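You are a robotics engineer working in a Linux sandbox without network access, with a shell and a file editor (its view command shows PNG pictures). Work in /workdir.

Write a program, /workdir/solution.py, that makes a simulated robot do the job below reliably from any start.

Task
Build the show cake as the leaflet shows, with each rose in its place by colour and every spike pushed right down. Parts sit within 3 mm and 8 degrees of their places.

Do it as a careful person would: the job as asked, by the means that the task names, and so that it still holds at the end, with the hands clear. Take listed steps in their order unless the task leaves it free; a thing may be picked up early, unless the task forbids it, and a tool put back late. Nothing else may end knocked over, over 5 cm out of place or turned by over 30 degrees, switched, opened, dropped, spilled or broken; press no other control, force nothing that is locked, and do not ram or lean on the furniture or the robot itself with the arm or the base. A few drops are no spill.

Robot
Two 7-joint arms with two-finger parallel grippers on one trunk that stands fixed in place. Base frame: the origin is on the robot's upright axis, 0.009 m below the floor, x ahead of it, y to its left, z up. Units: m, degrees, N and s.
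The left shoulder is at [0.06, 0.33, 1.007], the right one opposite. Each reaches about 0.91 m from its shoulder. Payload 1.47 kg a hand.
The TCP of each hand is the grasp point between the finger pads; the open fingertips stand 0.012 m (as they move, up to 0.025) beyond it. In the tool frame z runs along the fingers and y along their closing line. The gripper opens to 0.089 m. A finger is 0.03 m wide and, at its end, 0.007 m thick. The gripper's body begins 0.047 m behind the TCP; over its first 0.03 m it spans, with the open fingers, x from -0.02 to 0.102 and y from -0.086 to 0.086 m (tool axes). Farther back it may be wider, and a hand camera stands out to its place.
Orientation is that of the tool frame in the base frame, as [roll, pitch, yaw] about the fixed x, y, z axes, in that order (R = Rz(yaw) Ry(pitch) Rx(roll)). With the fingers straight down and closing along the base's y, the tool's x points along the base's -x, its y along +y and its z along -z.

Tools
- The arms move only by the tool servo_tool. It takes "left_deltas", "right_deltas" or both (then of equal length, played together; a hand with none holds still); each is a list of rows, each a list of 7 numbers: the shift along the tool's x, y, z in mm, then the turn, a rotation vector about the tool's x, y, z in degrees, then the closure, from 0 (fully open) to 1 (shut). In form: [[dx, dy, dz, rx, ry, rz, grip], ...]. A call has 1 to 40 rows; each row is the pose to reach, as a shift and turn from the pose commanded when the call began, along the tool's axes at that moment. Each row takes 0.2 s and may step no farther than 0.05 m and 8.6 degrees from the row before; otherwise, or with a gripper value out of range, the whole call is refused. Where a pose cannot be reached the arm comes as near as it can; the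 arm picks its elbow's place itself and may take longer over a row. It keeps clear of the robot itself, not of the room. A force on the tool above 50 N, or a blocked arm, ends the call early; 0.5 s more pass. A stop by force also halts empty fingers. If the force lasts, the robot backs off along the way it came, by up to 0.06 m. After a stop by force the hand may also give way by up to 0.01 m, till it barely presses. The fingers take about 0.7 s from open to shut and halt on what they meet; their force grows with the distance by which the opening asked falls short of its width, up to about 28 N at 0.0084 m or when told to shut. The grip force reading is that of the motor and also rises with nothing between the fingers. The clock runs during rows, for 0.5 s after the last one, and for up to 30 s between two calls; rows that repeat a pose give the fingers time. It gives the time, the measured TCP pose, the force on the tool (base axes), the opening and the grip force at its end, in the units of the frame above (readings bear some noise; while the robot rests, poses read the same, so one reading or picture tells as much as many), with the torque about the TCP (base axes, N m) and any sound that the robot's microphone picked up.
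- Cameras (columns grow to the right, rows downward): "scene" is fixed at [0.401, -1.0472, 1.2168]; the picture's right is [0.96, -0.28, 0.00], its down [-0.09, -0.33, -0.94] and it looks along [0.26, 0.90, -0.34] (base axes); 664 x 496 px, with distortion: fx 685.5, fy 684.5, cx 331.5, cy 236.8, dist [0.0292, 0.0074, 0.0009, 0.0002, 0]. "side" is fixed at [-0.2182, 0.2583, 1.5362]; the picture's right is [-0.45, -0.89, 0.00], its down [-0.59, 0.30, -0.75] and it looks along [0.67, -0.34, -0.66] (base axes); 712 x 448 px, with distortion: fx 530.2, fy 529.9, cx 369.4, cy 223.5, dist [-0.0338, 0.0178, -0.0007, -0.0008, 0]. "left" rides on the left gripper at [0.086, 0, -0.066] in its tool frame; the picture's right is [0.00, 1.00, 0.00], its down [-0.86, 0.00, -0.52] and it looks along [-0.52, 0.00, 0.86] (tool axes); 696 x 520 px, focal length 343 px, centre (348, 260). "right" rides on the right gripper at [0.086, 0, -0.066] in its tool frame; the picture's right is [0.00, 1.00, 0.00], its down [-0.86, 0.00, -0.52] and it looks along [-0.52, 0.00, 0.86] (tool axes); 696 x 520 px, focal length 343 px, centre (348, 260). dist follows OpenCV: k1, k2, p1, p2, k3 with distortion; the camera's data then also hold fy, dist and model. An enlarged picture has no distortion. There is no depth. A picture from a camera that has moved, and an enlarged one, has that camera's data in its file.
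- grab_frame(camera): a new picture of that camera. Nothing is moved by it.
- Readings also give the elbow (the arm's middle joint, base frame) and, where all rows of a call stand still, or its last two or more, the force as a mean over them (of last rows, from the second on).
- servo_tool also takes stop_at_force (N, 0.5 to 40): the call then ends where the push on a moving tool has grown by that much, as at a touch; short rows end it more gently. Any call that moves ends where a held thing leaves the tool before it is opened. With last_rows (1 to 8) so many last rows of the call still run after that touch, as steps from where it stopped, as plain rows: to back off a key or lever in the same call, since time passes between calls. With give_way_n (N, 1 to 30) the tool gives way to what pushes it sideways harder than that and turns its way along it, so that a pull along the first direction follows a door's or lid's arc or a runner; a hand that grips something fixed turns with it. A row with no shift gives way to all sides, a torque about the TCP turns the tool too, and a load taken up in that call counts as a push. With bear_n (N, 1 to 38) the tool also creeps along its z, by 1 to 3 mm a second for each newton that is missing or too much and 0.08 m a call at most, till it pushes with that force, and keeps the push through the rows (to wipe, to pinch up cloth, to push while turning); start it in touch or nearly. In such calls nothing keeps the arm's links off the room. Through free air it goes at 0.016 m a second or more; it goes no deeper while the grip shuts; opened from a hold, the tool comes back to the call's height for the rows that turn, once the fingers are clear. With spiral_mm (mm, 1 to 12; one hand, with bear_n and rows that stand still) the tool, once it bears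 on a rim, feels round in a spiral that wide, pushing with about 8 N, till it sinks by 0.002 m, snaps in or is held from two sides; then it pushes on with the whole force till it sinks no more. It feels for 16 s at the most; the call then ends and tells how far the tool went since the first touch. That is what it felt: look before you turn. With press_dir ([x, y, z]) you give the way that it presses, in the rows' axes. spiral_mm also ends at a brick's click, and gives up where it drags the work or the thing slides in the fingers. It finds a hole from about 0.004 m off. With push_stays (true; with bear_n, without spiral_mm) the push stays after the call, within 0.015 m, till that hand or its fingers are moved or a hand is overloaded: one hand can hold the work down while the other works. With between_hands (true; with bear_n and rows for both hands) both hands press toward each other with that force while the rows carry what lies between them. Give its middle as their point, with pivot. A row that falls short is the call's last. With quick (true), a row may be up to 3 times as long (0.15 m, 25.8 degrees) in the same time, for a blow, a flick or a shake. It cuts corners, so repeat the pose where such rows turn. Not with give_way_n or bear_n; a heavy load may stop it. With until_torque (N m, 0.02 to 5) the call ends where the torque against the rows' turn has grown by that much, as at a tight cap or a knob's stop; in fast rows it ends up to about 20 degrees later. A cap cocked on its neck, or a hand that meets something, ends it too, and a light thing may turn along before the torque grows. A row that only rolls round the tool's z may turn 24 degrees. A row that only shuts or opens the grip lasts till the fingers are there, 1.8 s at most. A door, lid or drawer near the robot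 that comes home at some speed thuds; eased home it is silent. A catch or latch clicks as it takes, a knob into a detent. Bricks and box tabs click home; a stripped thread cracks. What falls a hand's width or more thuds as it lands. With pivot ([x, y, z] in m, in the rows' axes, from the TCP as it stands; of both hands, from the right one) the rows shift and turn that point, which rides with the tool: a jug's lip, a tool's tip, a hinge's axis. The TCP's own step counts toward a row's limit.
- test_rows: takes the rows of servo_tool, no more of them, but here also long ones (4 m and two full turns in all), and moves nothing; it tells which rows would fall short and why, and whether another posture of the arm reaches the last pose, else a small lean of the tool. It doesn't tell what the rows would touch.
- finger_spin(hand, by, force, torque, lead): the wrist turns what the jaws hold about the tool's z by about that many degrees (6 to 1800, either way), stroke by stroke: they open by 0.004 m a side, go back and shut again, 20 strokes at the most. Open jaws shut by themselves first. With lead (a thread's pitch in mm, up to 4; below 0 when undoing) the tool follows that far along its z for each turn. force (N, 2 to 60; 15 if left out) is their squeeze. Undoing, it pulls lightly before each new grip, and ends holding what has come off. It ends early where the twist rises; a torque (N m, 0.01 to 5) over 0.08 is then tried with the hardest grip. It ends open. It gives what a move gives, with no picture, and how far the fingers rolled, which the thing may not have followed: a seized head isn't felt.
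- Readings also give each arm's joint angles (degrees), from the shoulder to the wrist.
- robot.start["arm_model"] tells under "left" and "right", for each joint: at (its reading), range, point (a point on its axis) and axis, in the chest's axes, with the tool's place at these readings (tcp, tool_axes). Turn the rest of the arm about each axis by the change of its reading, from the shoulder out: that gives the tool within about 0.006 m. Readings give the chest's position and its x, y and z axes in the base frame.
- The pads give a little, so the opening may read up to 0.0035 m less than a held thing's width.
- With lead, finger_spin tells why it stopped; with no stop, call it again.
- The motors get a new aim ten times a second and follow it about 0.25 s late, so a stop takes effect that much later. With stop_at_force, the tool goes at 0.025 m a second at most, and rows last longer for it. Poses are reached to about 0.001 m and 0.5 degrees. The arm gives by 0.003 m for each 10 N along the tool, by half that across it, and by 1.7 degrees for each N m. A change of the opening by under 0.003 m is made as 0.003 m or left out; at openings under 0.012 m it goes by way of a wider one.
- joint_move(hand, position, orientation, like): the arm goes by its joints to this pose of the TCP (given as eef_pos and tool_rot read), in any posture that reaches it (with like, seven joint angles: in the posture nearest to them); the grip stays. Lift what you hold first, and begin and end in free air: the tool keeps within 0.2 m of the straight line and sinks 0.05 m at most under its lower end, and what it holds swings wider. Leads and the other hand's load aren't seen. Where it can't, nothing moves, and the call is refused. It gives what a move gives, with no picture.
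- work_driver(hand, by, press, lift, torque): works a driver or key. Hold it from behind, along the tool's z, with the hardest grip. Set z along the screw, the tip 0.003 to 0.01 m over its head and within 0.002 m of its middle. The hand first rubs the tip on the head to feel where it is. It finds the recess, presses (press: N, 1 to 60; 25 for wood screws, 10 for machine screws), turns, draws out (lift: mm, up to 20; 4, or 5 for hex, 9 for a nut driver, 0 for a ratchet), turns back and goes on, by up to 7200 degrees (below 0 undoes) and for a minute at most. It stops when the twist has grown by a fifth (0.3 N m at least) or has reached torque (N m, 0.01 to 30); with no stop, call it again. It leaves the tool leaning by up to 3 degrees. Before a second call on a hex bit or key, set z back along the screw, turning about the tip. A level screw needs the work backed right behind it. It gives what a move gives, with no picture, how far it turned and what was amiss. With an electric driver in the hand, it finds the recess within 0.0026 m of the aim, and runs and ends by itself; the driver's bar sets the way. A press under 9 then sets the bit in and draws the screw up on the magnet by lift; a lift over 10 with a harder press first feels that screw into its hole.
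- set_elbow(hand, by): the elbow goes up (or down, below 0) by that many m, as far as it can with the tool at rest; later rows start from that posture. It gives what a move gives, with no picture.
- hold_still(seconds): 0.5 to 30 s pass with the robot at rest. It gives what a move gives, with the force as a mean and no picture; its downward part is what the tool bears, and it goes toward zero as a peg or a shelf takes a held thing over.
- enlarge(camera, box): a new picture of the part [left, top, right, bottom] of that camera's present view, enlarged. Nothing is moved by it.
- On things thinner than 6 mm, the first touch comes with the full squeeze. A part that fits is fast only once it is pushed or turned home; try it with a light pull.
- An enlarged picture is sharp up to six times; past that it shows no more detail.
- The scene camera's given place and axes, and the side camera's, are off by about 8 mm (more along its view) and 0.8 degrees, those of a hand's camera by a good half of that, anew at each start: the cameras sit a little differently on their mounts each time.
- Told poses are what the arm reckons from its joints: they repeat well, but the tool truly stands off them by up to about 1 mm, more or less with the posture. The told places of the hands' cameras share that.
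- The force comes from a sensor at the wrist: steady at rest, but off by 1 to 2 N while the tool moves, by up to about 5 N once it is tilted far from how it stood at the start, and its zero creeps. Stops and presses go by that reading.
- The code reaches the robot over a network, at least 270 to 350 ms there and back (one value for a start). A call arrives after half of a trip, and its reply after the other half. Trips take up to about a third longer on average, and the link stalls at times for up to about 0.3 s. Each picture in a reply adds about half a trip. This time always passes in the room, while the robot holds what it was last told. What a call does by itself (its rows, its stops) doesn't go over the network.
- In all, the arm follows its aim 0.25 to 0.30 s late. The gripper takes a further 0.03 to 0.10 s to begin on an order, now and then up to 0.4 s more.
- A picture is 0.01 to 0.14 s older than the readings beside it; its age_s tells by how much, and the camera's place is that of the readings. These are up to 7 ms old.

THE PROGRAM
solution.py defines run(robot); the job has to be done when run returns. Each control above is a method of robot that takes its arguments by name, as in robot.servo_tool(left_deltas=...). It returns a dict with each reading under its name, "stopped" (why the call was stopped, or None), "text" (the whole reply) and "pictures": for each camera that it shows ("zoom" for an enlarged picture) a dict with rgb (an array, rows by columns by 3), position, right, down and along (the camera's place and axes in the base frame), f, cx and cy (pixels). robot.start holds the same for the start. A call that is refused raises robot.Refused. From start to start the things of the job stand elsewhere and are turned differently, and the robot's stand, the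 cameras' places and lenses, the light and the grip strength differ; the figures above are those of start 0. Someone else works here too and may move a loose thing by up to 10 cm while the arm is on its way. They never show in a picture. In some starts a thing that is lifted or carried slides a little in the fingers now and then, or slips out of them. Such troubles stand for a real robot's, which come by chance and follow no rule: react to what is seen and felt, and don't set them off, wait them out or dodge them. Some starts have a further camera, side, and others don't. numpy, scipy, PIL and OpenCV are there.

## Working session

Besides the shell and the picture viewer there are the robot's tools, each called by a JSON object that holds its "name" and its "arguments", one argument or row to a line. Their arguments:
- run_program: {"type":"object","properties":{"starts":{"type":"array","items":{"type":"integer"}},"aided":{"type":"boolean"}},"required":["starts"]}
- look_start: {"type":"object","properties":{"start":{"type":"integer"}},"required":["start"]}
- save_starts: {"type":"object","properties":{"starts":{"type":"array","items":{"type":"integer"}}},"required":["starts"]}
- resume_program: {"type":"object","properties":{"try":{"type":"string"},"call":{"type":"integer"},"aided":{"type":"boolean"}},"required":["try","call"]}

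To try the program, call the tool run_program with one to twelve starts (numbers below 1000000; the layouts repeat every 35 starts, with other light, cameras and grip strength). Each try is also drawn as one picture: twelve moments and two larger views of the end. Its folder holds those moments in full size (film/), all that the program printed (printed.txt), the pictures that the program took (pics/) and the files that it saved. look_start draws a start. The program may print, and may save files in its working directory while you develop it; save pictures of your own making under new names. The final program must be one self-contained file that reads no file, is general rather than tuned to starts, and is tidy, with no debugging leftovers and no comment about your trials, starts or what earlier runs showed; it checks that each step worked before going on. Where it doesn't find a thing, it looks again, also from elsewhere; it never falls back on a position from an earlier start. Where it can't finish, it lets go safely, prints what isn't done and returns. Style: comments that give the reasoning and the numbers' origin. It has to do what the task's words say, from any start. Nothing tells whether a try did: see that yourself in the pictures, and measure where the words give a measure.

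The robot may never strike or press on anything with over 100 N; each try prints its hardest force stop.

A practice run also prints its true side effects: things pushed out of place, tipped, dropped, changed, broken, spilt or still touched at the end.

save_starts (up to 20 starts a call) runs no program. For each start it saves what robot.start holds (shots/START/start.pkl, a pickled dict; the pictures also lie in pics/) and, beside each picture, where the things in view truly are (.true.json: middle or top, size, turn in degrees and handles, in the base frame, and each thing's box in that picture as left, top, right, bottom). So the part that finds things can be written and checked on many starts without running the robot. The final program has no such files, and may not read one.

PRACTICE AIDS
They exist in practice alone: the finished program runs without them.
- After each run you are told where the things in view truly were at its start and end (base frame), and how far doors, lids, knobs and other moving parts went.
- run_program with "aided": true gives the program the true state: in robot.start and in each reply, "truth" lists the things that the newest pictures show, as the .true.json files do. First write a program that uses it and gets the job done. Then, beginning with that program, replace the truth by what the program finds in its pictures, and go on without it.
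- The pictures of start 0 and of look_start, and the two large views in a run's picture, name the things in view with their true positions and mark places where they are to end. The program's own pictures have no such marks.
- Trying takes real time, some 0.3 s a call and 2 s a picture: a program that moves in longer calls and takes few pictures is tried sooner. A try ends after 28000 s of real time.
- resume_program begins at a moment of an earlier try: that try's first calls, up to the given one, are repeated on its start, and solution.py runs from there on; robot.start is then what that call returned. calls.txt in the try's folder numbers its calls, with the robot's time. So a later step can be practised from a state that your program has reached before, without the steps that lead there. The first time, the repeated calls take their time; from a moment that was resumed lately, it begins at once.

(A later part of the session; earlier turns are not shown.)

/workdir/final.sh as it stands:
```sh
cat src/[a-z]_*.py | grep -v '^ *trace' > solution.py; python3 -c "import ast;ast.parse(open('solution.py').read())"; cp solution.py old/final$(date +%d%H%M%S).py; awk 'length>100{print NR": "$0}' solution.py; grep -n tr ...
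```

```bash
cd /workdir && sh final.sh && python3 lint.py; wc -l solution.py; grep -n -i -E "trace|debug|truth|open\(|imwrite|np\.save|pickle|start [0-9]+|trial|earlier run" solution.py | head -20; python3 -c "import solution; print('imports ok')"; cp solution.py old/final_3.py
```

```text
  2290  14124 111685 solution.py
unused def run
2290 solution.py
751:    def trials(tilt, place, reach, blur):
770:        bests = [max(trials(tilt, place, reach, blur), key=lambda pair: pair[0]) for tilt in tilts]
imports ok
```

{"name": "run_program", "arguments": {
  "starts": [402777,713837,250932,622928,546959,558118,255744,661025,867275,882405,888311],
  "aided": false
}}

```text
start 402777: the program ran to its end; ended at 1675 s after 660 calls; force stops 0; side effects: none; picture: runs/046_start402777/film.png
truly, at the start (base frame, m): large cake tier middle [0.505, -0.035, 0.773], turned -103.0 degrees; cake pillar middle [0.782, 0.283, 0.785], turned -129.0 degrees; cake pillar middle [0.751, 0.244, 0.785], turned -129.0 degrees; cake pillar middle [0.72, 0.206, 0.785], turned -129.0 degrees; cake pillar middle [0.689, 0.168, 0.785], turned -129.0 degrees; pink rose middle [0.313, -0.328, 0.745], turned 87.0 degrees; red rose middle [0.351, -0.221, 0.741], turned -171.0 degrees; yellow rose middle [0.345, -0.435, 0.741], turned -43.0 degrees; red rose middle [0.512, -0.361, 0.764], turned 116.0 degrees; pink rose middle [0.515, -0.302, 0.764], turned -174.0 degrees; small cake tier middle [0.501, 0.282, 0.776], turned 174.0 degrees; cake candle middle [0.573, -0.261, 0.786], turned -94.0 degrees; cake candle middle [0.57, -0.31, 0.786], turned -94.0 degrees; cake candle middle [0.567, -0.36, 0.786], turned -94.0 degrees; cake candle middle [0.564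, -0.409, 0.786], turned -94.0 degrees; heart topper middle [0.813, 0.321, 0.78], turned -129.0 degrees
truly, at the end (base frame, m): large cake tier middle [0.505, -0.035, 0.773], turned -103.0 degrees; cake pillar middle [0.45, -0.07, 0.838], turned -129.0 degrees; cake pillar middle [0.471, 0.02, 0.838], turned -151.0 degrees; cake pillar middle [0.54, -0.09, 0.838], turned -178.0 degrees; cake pillar middle [0.56, 0.0, 0.838], turned -161.0 degrees; pink rose middle [0.437, -0.109, 0.817], turned -69.0 degrees; red rose middle [0.409, -0.065, 0.817], turned -102.0 degrees; yellow rose middle [0.407, -0.013, 0.817], turned 91.0 degrees; red rose middle [0.431, 0.033, 0.817], turned -146.0 degrees; pink rose middle [0.475, 0.061, 0.817], turned -169.0 degrees; small cake tier middle [0.506, -0.036, 0.921], turned 167.0 degrees; cake candle middle [0.513, -0.001, 0.964], turned -177.0 degrees; cake candle middle [0.497, -0.07, 0.964], turned -54.0 degrees; cake candle middle [0.54, -0.044, 0.964], turned -27.0 degrees; cake candle middle [0.472, -0.028, 0.964], turned -18.0 degrees; heart topper middle [0.506, -0.036, 0.983], turned -102.0 degrees
The cake is built.

start 713837: the program ran to its end; ended at 1684 s after 747 calls; force stops 0; side effects: none; picture: runs/046_start713837/film.png
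truly, at the start (base frame, m): large cake tier middle [0.443, -0.032, 0.771], turned -93.0 degrees; cake pillar middle [0.572, 0.315, 0.782], turned -101.0 degrees; cake pillar middle [0.562, 0.265, 0.782], turned -101.0 degrees; cake pillar middle [0.553, 0.215, 0.782], turned -101.0 degrees; cake pillar middle [0.543, 0.165, 0.782], turned -101.0 degrees; pink rose middle [0.34, -0.321, 0.76], turned -96.0 degrees; red rose middle [0.347, -0.26, 0.76], turned -26.0 degrees; yellow rose middle [0.334, -0.381, 0.76], turned 44.0 degrees; red rose middle [0.394, -0.357, 0.76], turned 114.0 degrees; pink rose middle [0.58, -0.323, 0.737], turned 13.0 degrees; small cake tier middle [0.4, 0.227, 0.773], turned -7.0 degrees; cake candle middle [0.462, -0.257, 0.784], turned -96.0 degrees; cake candle middle [0.457, -0.307, 0.784], turned -96.0 degrees; cake candle middle [0.451, -0.358, 0.784], turned -96.0 degrees; cake candle middle [0.446, -0.409, 0.784], turned -96.0 degrees; heart topper middle [0.582, 0.365, 0.777], turned -101.0 degrees
truly, at the end (base frame, m): large cake tier middle [0.443, -0.032, 0.771], turned -93.0 degrees; cake pillar middle [0.398, 0.018, 0.837], turned -99.0 degrees; cake pillar middle [0.393, -0.078, 0.837], turned -104.0 degrees; cake pillar middle [0.493, 0.014, 0.837], turned -123.0 degrees; cake pillar middle [0.488, -0.082, 0.837], turned -114.0 degrees; pink rose middle [0.387, -0.119, 0.815], turned -50.0 degrees; red rose middle [0.351, -0.08, 0.815], turned -48.0 degrees; yellow rose middle [0.339, -0.027, 0.815], turned 159.0 degrees; red rose middle [0.356, 0.024, 0.815], turned 122.0 degrees; pink rose middle [0.395, 0.06, 0.815], turned -37.0 degrees; small cake tier middle [0.443, -0.032, 0.923], turned -2.0 degrees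; cake candle middle [0.48, -0.033, 0.967], turned -37.0 degrees; cake candle middle [0.442, -0.069, 0.967], turned -161.0 degrees; cake candle middle [0.445, 0.004, 0.967], turned 39.0 degrees; cake candle middle [0.407, -0.032, 0.967], turned -3.0 degrees; heart topper middle [0.444, -0.032, 0.987], turned -93.0 degrees
Setback: the small tier has left the left hand.
The cake is built.

start 250932: the program ran to its end; ended at 1945 s after 719 calls; force stops 0; side effects: none; picture: runs/046_start250932/film.png
truly, at the start (base frame, m): large cake tier middle [0.503, -0.261, 0.765], turned -104.0 degrees; cake pillar middle [0.654, 0.081, 0.777], turned -97.0 degrees; cake pillar middle [0.648, 0.03, 0.777], turned -97.0 degrees; cake pillar middle [0.641, -0.021, 0.777], turned -97.0 degrees; cake pillar middle [0.635, -0.072, 0.777], turned -97.0 degrees; pink rose middle [0.268, -0.587, 0.732], turned -36.0 degrees; red rose middle [0.318, -0.402, 0.731], turned 71.0 degrees; yellow rose middle [0.275, -0.633, 0.731], turned -124.0 degrees; red rose middle [0.455, -0.612, 0.755], turned 130.0 degrees; pink rose middle [0.444, -0.552, 0.755], turned -160.0 degrees; small cake tier middle [0.458, 0.061, 0.768], turned 100.0 degrees; cake candle middle [0.492, -0.496, 0.778], turned -80.0 degrees; cake candle middle [0.501, -0.546, 0.778], turned -80.0 degrees; cake candle middle [0.511, -0.597, 0.778], turned -80.0 degrees; cake candle middle [0.52, -0.647, 0.778], turned -80.0 degrees; heart topper middle [0.66, 0.132, 0.772], turned -97.0 degrees
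truly, at the end (base frame, m): large cake tier middle [0.504, -0.261, 0.765], turned -104.0 degrees; cake pillar middle [0.469, -0.203, 0.832], turned -100.0 degrees; cake pillar middle [0.446, -0.297, 0.832], turned -161.0 degrees; cake pillar middle [0.562, -0.226, 0.832], turned -150.0 degrees; cake pillar middle [0.539, -0.319, 0.832], turned -91.0 degrees; pink rose middle [0.474, -0.161, 0.81], turned 25.0 degrees; red rose middle [0.428, -0.189, 0.81], turned 172.0 degrees; yellow rose middle [0.402, -0.236, 0.81], turned -86.0 degrees; red rose middle [0.403, -0.29, 0.81], turned 141.0 degrees; pink rose middle [0.432, -0.337, 0.81], turned -103.0 degrees; small cake tier middle [0.504, -0.262, 0.919], turned 76.0 degrees; cake candle middle [0.539, -0.272, 0.963], turned -53.0 degrees; cake candle middle [0.496, -0.297, 0.963], turned -163.0 degrees; cake candle middle [0.513, -0.227, 0.963], turned 17.0 degrees; cake candle middle [0.47, -0.254, 0.963], turned 67.0 degrees; heart topper middle [0.504, -0.262, 0.983], turned -103.0 degrees
The cake is built.

start 622928: the program ran to its end; ended at 1454 s after 648 calls; force stops 0; side effects: none; picture: runs/046_start622928/film.png
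truly, at the start (base frame, m): large cake tier middle [0.62, -0.079, 0.781], turned 17.0 degrees; cake pillar middle [0.663, 0.287, 0.792], turned -50.0 degrees; cake pillar middle [0.694, 0.25, 0.792], turned -50.0 degrees; cake pillar middle [0.724, 0.213, 0.792], turned -50.0 degrees; cake pillar middle [0.755, 0.176, 0.792], turned -50.0 degrees; pink rose middle [0.581, -0.371, 0.771], turned -92.0 degrees; red rose middle [0.482, -0.384, 0.759], turned -129.0 degrees; yellow rose middle [0.558, -0.538, 0.759], turned -97.0 degrees; red rose middle [0.651, -0.515, 0.759], turned 30.0 degrees; pink rose middle [0.636, -0.345, 0.771], turned -172.0 degrees; small cake tier middle [0.483, 0.178, 0.783], turned 166.0 degrees; cake candle middle [0.691, -0.303, 0.793], turned -92.0 degrees; cake candle middle [0.689, -0.351, 0.793], turned -92.0 degrees; cake candle middle [0.687, -0.399, 0.793], turned -92.0 degrees; cake candle middle [0.685, -0.447, 0.793], turned -92.0 degrees; heart topper middle [0.632, 0.324, 0.787], turned -50.0 degrees
truly, at the end (base frame, m): large cake tier middle [0.62, -0.079, 0.781], turned 17.0 degrees; cake pillar middle [0.565, -0.049, 0.844], turned -73.0 degrees; cake pillar middle [0.677, -0.108, 0.844], turned -73.0 degrees; cake pillar middle [0.65, -0.023, 0.844], turned -73.0 degrees; cake pillar middle [0.591, -0.135, 0.844], turned -94.0 degrees; pink rose middle [0.716, -0.101, 0.823], turned 23.0 degrees; red rose middle [0.692, -0.146, 0.823], turned -37.0 degrees; yellow rose middle [0.649, -0.172, 0.823], turned -88.0 degrees; red rose middle [0.598, -0.175, 0.823], turned 88.0 degrees; pink rose middle [0.554, -0.151, 0.823], turned -152.0 degrees; small cake tier middle [0.621, -0.078, 0.924], turned 107.0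 degrees; cake candle middle [0.611, -0.046, 0.966], turned -53.0 degrees; cake candle middle [0.654, -0.069, 0.966], turned -65.0 degrees; cake candle middle [0.631, -0.111, 0.966], turned -45.0 degrees; cake candle middle [0.588, -0.089, 0.966], turned 75.0 degrees; heart topper middle [0.621, -0.078, 0.985], turned -163.0 degrees
The cake is built.

start 546959: the program ran to its end; ended at 1652 s after 676 calls; force stops 0; side effects: none; picture: runs/046_start546959/film.png
truly, at the start (base frame, m): large cake tier middle [0.521, -0.016, 0.768], turned -82.0 degrees; cake pillar middle [0.665, 0.394, 0.78], turned -83.0 degrees; cake pillar middle [0.671, 0.342, 0.78], turned -83.0 degrees; cake pillar middle [0.677, 0.29, 0.78], turned -83.0 degrees; cake pillar middle [0.684, 0.238, 0.78], turned -83.0 degrees; pink rose middle [0.41, -0.361, 0.733], turned 106.0 degrees; red rose middle [0.39, -0.227, 0.733], turned 60.0 degrees; yellow rose middle [0.451, -0.415, 0.733], turned -175.0 degrees; red rose middle [0.659, -0.339, 0.757], turned 127.0 degrees; pink rose middle [0.651, -0.276, 0.757], turned -163.0 degrees; small cake tier middle [0.413, 0.272, 0.77], turned 127.0 degrees; cake candle middle [0.704, -0.222, 0.781], turned -83.0 degrees; cake candle middle [0.71, -0.274, 0.781], turned -83.0 degrees; cake candle middle [0.717, -0.326, 0.781], turned -83.0 degrees; cake candle middle [0.723, -0.378, 0.781], turned -83.0 degrees; heart topper middle [0.659, 0.446, 0.774], turned -83.0 degrees
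truly, at the end (base frame, m): large cake tier middle [0.521, -0.016, 0.768], turned -82.0 degrees; cake pillar middle [0.466, 0.026, 0.836], turned -86.0 degrees; cake pillar middle [0.577, -0.058, 0.836], turned -155.0 degrees; cake pillar middle [0.564, 0.039, 0.836], turned -134.0 degrees; cake pillar middle [0.479, -0.071, 0.836], turned -146.0 degrees; pink rose middle [0.456, 0.069, 0.814], turned -128.0 degrees; red rose middle [0.422, 0.025, 0.814], turned 113.0 degrees; yellow rose middle [0.415, -0.03, 0.814], turned -97.0 degrees; red rose middle [0.437, -0.081, 0.814], turned 135.0 degrees; pink rose middle [0.481, -0.115, 0.814], turned -116.0 degrees; small cake tier middle [0.521, -0.016, 0.924], turned 97.0 degrees; cake candle middle [0.526, -0.052, 0.97], turned 105.0 degrees; cake candle middle [0.559, -0.011, 0.97], turned -66.0 degrees; cake candle middle [0.516, 0.021, 0.97], turned -115.0 degrees; cake candle middle [0.485, -0.02, 0.97], turned -76.0 degrees; heart topper middle [0.522, -0.016, 0.99], turned -82.0 degrees
The cake is built.

start 558118: the program ran to its end; ended at 1545 s after 678 calls; force stops 0; side effects: none; picture: runs/046_start558118/film.png
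truly, at the start (base frame, m): large cake tier middle [0.581, -0.031, 0.779], turned -67.0 degrees; cake pillar middle [0.528, 0.336, 0.79], turned -93.0 degrees; cake pillar middle [0.525, 0.287, 0.79], turned -93.0 degrees; cake pillar middle [0.523, 0.238, 0.79], turned -93.0 degrees; cake pillar middle [0.52, 0.189, 0.79], turned -93.0 degrees; pink rose middle [0.56, -0.325, 0.769], turned -75.0 degrees; red rose middle [0.545, -0.268, 0.769], turned -5.0 degrees; yellow rose middle [0.628, -0.444, 0.757], turned 102.0 degrees; red rose middle [0.671, -0.443, 0.747], turned -79.0 degrees; pink rose middle [0.719, -0.265, 0.757], turned -2.0 degrees; small cake tier middle [0.371, 0.26, 0.782], turned -75.0 degrees; cake candle middle [0.647, -0.226, 0.792], turned -75.0 degrees; cake candle middle [0.66, -0.273, 0.792], turned -75.0 degrees; cake candle middle [0.672, -0.32, 0.792], turned -75.0 degrees; cake candle middle [0.685, -0.368, 0.792], turned -75.0 degrees; heart topper middle [0.531, 0.385, 0.785], turned -93.0 degrees
truly, at the end (base frame, m): large cake tier middle [0.581, -0.031, 0.779], turned -67.0 degrees; cake pillar middle [0.521, -0.007, 0.843], turned -101.0 degrees; cake pillar middle [0.556, -0.091, 0.843], turned -170.0 degrees; cake pillar middle [0.605, 0.028, 0.843], turned -152.0 degrees; cake pillar middle [0.641, -0.055, 0.843], turned -130.0 degrees; pink rose middle [0.501, 0.029, 0.822], turned -1.0 degrees; red rose middle [0.521, -0.111, 0.822], turned 28.0 degrees; yellow rose middle [0.489, -0.07, 0.822], turned 158.0 degrees; red rose middle [0.482, -0.019, 0.822], turned -23.0 degrees; pink rose middle [0.569, -0.13, 0.822], turned -8.0 degrees; small cake tier middle [0.58, -0.031, 0.925], turned -67.0 degrees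; cake candle middle [0.613, -0.017, 0.968], turned -71.0 degrees; cake candle middle [0.593, -0.063, 0.968], turned 28.0 degrees; cake candle middle [0.567, 0.002, 0.968], turned 37.0 degrees; cake candle middle [0.548, -0.044, 0.968], turned -33.0 degrees; heart topper middle [0.58, -0.031, 0.987], turned -69.0 degrees
The cake is built.

start 255744: the program ran to its end; ended at 1751 s after 799 calls; force stops 0; side effects: none; picture: runs/046_start255744/film.png
truly, at the start (base frame, m): large cake tier middle [0.539, -0.036, 0.782], turned -79.0 degrees; cake pillar middle [0.565, 0.352, 0.794], turned -89.0 degrees; cake pillar middle [0.566, 0.299, 0.794], turned -89.0 degrees; cake pillar middle [0.567, 0.246, 0.794], turned -89.0 degrees; cake pillar middle [0.567, 0.193, 0.794], turned -89.0 degrees; pink rose middle [0.46, -0.359, 0.758], turned 56.0 degrees; red rose middle [0.468, -0.299, 0.758], turned -124.0 degrees; yellow rose middle [0.508, -0.519, 0.751], turned 50.0 degrees; red rose middle [0.69, -0.353, 0.771], turned 128.0 degrees; pink rose middle [0.681, -0.29, 0.771], turned -162.0 degrees; small cake tier middle [0.392, 0.266, 0.785], turned 172.0 degrees; cake candle middle [0.733, -0.234, 0.796], turned -82.0 degrees; cake candle middle [0.74, -0.286, 0.796], turned -82.0 degrees; cake candle middle [0.748, -0.339, 0.796], turned -82.0 degrees; cake candle middle [0.756, -0.391, 0.796], turned -82.0 degrees; heart topper middle [0.564, 0.405, 0.789], turned -89.0 degrees
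truly, at the end (base frame, m): large cake tier middle [0.539, -0.036, 0.782], turned -79.0 degrees; cake pillar middle [0.48, 0.003, 0.851], turned -145.0 degrees; cake pillar middle [0.5, -0.094, 0.851], turned -128.0 degrees; cake pillar middle [0.578, 0.023, 0.851], turned -140.0 degrees; cake pillar middle [0.597, -0.074, 0.851], turned -109.0 degrees; pink rose middle [0.504, -0.138, 0.828], turned 107.0 degrees; red rose middle [0.457, -0.107, 0.828], turned -84.0 degrees; yellow rose middle [0.433, -0.056, 0.828], turned -152.0 degrees; red rose middle [0.437, 0.0, 0.828], turned -147.0 degrees; pink rose middle [0.468, 0.046, 0.828], turned -117.0 degrees; small cake tier middle [0.539, -0.035, 0.94], turned 102.0 degrees; cake candle middle [0.576, -0.027, 0.986], turned 29.0 degrees; cake candle middle [0.546, -0.073, 0.986], turned 55.0 degrees; cake candle middle [0.531, 0.002, 0.986], turned -99.0 degrees; cake candle middle [0.502, -0.043, 0.987], turned -52.0 degrees; heart topper middle [0.539, -0.035, 1.007], turned -80.0 degrees
Setback: the small tier has left the left hand.
The cake is built.

start 661025: the program ran to its end; ended at 1429 s after 645 calls; force stops 0; side effects: none; picture: runs/046_start661025/film.png
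truly, at the start (base frame, m): large cake tier middle [0.548, -0.055, 0.769], turned -82.0 degrees; cake pillar middle [0.608, 0.341, 0.781], turned -55.0 degrees; cake pillar middle [0.638, 0.298, 0.781], turned -55.0 degrees; cake pillar middle [0.668, 0.256, 0.781], turned -55.0 degrees; cake pillar middle [0.697, 0.213, 0.781], turned -55.0 degrees; pink rose middle [0.505, -0.389, 0.735], turned 158.0 degrees; red rose middle [0.501, -0.209, 0.739], turned -104.0 degrees; yellow rose middle [0.571, -0.598, 0.745], turned -144.0 degrees; red rose middle [0.666, -0.411, 0.759], turned 99.0 degrees; pink rose middle [0.688, -0.353, 0.759], turned 169.0 degrees; small cake tier middle [0.399, 0.289, 0.772], turned 143.0 degrees; cake candle middle [0.76, -0.331, 0.783], turned -111.0 degrees; cake candle middle [0.741, -0.379, 0.783], turned -111.0 degrees; cake candle middle [0.722, -0.428, 0.783], turned -111.0 degrees; cake candle middle [0.703, -0.476, 0.783], turned -111.0 degrees; heart topper middle [0.579, 0.384, 0.776], turned -55.0 degrees
truly, at the end (base frame, m): large cake tier middle [0.548, -0.055, 0.769], turned -82.0 degrees; cake pillar middle [0.493, -0.014, 0.837], turned -84.0 degrees; cake pillar middle [0.507, -0.11, 0.837], turned -57.0 degrees; cake pillar middle [0.603, -0.096, 0.837], turned 33.0 degrees; cake pillar middle [0.589, 0.0, 0.837], turned -96.0 degrees; pink rose middle [0.483, 0.029, 0.815], turned -67.0 degrees; red rose middle [0.45, -0.015, 0.815], turned -156.0 degrees; yellow rose middle [0.443, -0.07, 0.815], turned 43.0 degrees; red rose middle [0.464, -0.12, 0.815], turned 164.0 degrees; pink rose middle [0.509, -0.153, 0.815], turned -133.0 degrees; small cake tier middle [0.548, -0.056, 0.925], turned 98.0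 degrees; cake candle middle [0.584, -0.05, 0.97], turned -73.0 degrees; cake candle middle [0.553, -0.092, 0.97], turned -83.0 degrees; cake candle middle [0.512, -0.061, 0.97], turned 6.0 degrees; cake candle middle [0.543, -0.019, 0.97], turned 36.0 degrees; heart topper middle [0.548, -0.056, 0.99], turned -82.0 degrees
The cake is built.

start 867275: the program ran to its end; ended at 1475 s after 639 calls; force stops 0; side effects: none; picture: runs/046_start867275/film.png
truly, at the start (base frame, m): large cake tier middle [0.549, 0.027, 0.765], turned -91.0 degrees; cake pillar middle [0.723, 0.367, 0.776], turned -85.0 degrees; cake pillar middle [0.728, 0.319, 0.776], turned -85.0 degrees; cake pillar middle [0.732, 0.27, 0.776], turned -85.0 degrees; cake pillar middle [0.737, 0.221, 0.776], turned -85.0 degrees; pink rose middle [0.536, -0.249, 0.755], turned -94.0 degrees; red rose middle [0.54, -0.19, 0.755], turned -24.0 degrees; yellow rose middle [0.461, -0.373, 0.742], turned 62.0 degrees; red rose middle [0.608, -0.414, 0.742], turned -113.0 degrees; pink rose middle [0.593, -0.224, 0.755], turned -174.0 degrees; small cake tier middle [0.534, 0.287, 0.767], turned 1.0 degrees; cake candle middle [0.651, -0.184, 0.777], turned -94.0 degrees; cake candle middle [0.648, -0.233, 0.777], turned -94.0 degrees; cake candle middle [0.644, -0.282, 0.777], turned -94.0 degrees; cake candle middle [0.641, -0.331, 0.777], turned -94.0 degrees; heart topper middle [0.719, 0.416, 0.771], turned -85.0 degrees
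truly, at the end (base frame, m): large cake tier middle [0.549, 0.027, 0.765], turned -91.0 degrees; cake pillar middle [0.502, -0.018, 0.829], turned -167.0 degrees; cake pillar middle [0.504, 0.074, 0.829], turned -75.0 degrees; cake pillar middle [0.594, -0.02, 0.829], turned -136.0 degrees; cake pillar middle [0.596, 0.072, 0.829], turned -75.0 degrees; pink rose middle [0.501, 0.115, 0.808], turned -96.0 degrees; red rose middle [0.462, -0.022, 0.808], turned 13.0 degrees; yellow rose middle [0.449, 0.029, 0.808], turned 132.0 degrees; red rose middle [0.464, 0.079, 0.808], turned -38.0 degrees; pink rose middle [0.498, -0.059, 0.808], turned -173.0 degrees; small cake tier middle [0.55, 0.028, 0.911], turned -1.0 degrees; cake candle middle [0.549, -0.008, 0.954], turned -54.0 degrees; cake candle middle [0.551, 0.063, 0.954], turned -46.0 degrees; cake candle middle [0.585, 0.027, 0.954], turned -141.0 degrees; cake candle middle [0.515, 0.028, 0.954], turned 4.0 degrees; heart topper middle [0.55, 0.027, 0.973], turned -94.0 degrees
The cake is built.

start 882405: the program ran to its end; ended at 1615 s after 674 calls; force stops 0; side effects: none; picture: runs/046_start882405/film.png
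truly, at the start (base frame, m): large cake tier middle [0.46, 0.056, 0.772], turned -84.0 degrees; cake pillar middle [0.662, 0.383, 0.784], turned -92.0 degrees; cake pillar middle [0.66, 0.331, 0.784], turned -92.0 degrees; cake pillar middle [0.658, 0.28, 0.784], turned -92.0 degrees; cake pillar middle [0.656, 0.228, 0.784], turned -92.0 degrees; pink rose middle [0.415, -0.27, 0.762], turned -89.0 degrees; red rose middle [0.429, -0.125, 0.748], turned -143.0 degrees; yellow rose middle [0.417, -0.332, 0.762], turned 51.0 degrees; red rose middle [0.613, -0.312, 0.738], turned -179.0 degrees; pink rose middle [0.598, -0.187, 0.738], turned 11.0 degrees; small cake tier middle [0.435, 0.437, 0.775], turned -103.0 degrees; cake candle middle [0.529, -0.189, 0.786], turned -89.0 degrees; cake candle middle [0.53, -0.241, 0.786], turned -89.0 degrees; cake candle middle [0.532, -0.293, 0.786], turned -89.0 degrees; cake candle middle [0.533, -0.345, 0.786], turned -89.0 degrees; heart topper middle [0.664, 0.435, 0.779], turned -92.0 degrees
truly, at the end (base frame, m): large cake tier middle [0.462, 0.055, 0.772], turned -84.0 degrees; cake pillar middle [0.418, 0.002, 0.84], turned -116.0 degrees; cake pillar middle [0.408, 0.098, 0.84], turned -157.0 degrees; cake pillar middle [0.515, 0.012, 0.84], turned -97.0 degrees; cake pillar middle [0.505, 0.109, 0.84], turned -127.0 degrees; pink rose middle [0.399, 0.141, 0.818], turned -92.0 degrees; red rose middle [0.376, -0.007, 0.818], turned -129.0 degrees; yellow rose middle [0.356, 0.044, 0.818], turned 148.0 degrees; red rose middle [0.365, 0.098, 0.818], turned -108.0 degrees; pink rose middle [0.419, -0.041, 0.818], turned 86.0 degrees; small cake tier middle [0.462, 0.055, 0.927], turned -174.0 degrees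; cake candle middle [0.466, 0.018, 0.972], turned -42.0 degrees; cake candle middle [0.458, 0.092, 0.972], turned 137.0 degrees; cake candle middle [0.498, 0.059, 0.973], turned -32.0 degrees; cake candle middle [0.426, 0.051, 0.972], turned -24.0 degrees; heart topper middle [0.462, 0.055, 0.992], turned -84.0 degrees
The cake is built.

start 888311: the program ran to its end; ended at 1508 s after 684 calls; force stops 0; side effects: none; picture: runs/046_start888311/film.png
truly, at the start (base frame, m): large cake tier middle [0.567, 0.048, 0.778], turned -79.0 degrees; cake pillar middle [0.7, 0.422, 0.789], turned -60.0 degrees; cake pillar middle [0.725, 0.38, 0.789], turned -60.0 degrees; cake pillar middle [0.749, 0.338, 0.789], turned -60.0 degrees; cake pillar middle [0.774, 0.296, 0.789], turned -60.0 degrees; pink rose middle [0.469, -0.262, 0.746], turned 154.0 degrees; red rose middle [0.389, -0.181, 0.756], turned 102.0 degrees; yellow rose middle [0.448, -0.371, 0.756], turned 172.0 degrees; red rose middle [0.639, -0.357, 0.756], turned 108.0 degrees; pink rose middle [0.615, -0.209, 0.769], turned -168.0 degrees; small cake tier middle [0.494, 0.414, 0.781], turned 35.0 degrees; cake candle middle [0.668, -0.163, 0.791], turned -88.0 degrees; cake candle middle [0.669, -0.212, 0.791], turned -88.0 degrees; cake candle middle [0.671, -0.261, 0.791], turned -88.0 degrees; cake candle middle [0.673, -0.309, 0.791], turned -88.0 degrees; heart topper middle [0.676, 0.464, 0.784], turned -60.0 degrees
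truly, at the end (base frame, m): large cake tier middle [0.568, 0.048, 0.778], turned -79.0 degrees; cake pillar middle [0.514, 0.085, 0.842], turned -129.0 degrees; cake pillar middle [0.604, 0.101, 0.842], turned -89.0 degrees; cake pillar middle [0.621, 0.012, 0.842], turned -119.0 degrees; cake pillar middle [0.531, -0.005, 0.842], turned -119.0 degrees; pink rose middle [0.502, 0.123, 0.821], turned 146.0 degrees; red rose middle [0.473, 0.081, 0.821], turned -134.0 degrees; yellow rose middle [0.47, 0.029, 0.821], turned -176.0 degrees; red rose middle [0.493, -0.017, 0.821], turned 135.0 degrees; pink rose middle [0.535, -0.046, 0.821], turned -167.0 degrees; small cake tier middle [0.568, 0.048, 0.924], turned 11.0 degrees; cake candle middle [0.602, 0.055, 0.966], turned 61.0 degrees; cake candle middle [0.562, 0.08, 0.967], turned -36.0 degrees; cake candle middle [0.575, 0.014, 0.966], turned 143.0 degrees; cake candle middle [0.534, 0.042, 0.966], turned -45.0 degrees; heart topper middle [0.568, 0.048, 0.985], turned -80.0 degrees
The cake is built.
```

```bash
cd /workdir && ls runs/046_start713837 | head; cat runs/046_start713837/printed.txt; echo; grep -n -i -E "left the|leaves|slid|thud|sound" runs/046_start713837/calls.txt | head; echo ---; grep -n -i -E "left the|leaves|slid|thud|sound" runs/046_start255744/calls.txt | head; head -c 1200 runs/046_start713837/calls.txt; echo; grep -n "has left the" solution.py
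```

```text
calls.txt
film
film.png
pics
printed.txt
solution.py
Setback: the small tier has left the left hand.
The cake is built.

---
1 2.4 s joint_move
2 4.6 s joint_move
3 4.9 s grab_frame
4 7.7 s joint_move
5 8.0 s grab_frame
6 15.2 s joint_move
7 15.6 s enlarge
8 16.1 s grab_frame
9 19.1 s joint_move
10 19.4 s enlarge
11 21.7 s joint_move
12 22.1 s enlarge
13 24.0 s joint_move
14 24.3 s enlarge
15 27.9 s joint_move
16 28.3 s enlarge
17 31.5 s joint_move
18 31.8 s enlarge
19 33.6 s joint_move
20 34.0 s enlarge
21 36.2 s joint_move
22 36.6 s enlarge
23 38.0 s joint_move
24 40.6 s joint_move
25 43.0 s joint_move
26 43.3 s enlarge
27 43.8 s grab_frame
28 46.4 s joint_move
29 46.8 s enlarge
30 49.9 s joint_move
31 50.2 s enlarge
32 52.2 s joint_move
33 52.5 s enlarge
34 56.4 s joint_move
35 56.7 s enlarge
36 59.9 s joint_move
37 60.3 s enlarge
38 62.2 s joint_move
39 62.6 s enlarge
40 64.7 s joint_move
41 65.1 s enlarge
42 66.9 s servo_tool
43 68.3 s joint_move
44 68.6 s grab_frame
45 70.8 s joint_move
46 71.2 s grab_frame
47 73.3 s joint_move
48 73.7 s grab_frame
49 75.7 s joint_move
50 76.1 s grab_frame
51 78.0 s joint_move
52 78.3 s grab_frame
53 80.4 s joint_move
54 80.8 s grab_frame
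55 82.6 s joint_move
56 82.9 s grab_frame
57 86.5 s joint_move
58 87.8 s servo_tool
59 90.5 s joint_move
60 90.8 s grab_frame
61
840:                raise Surprise(f'the {lost} has left the {arm.side} hand')
1419:        """If the small tier has left the pillars, it is to do again with all that was on it."""
```

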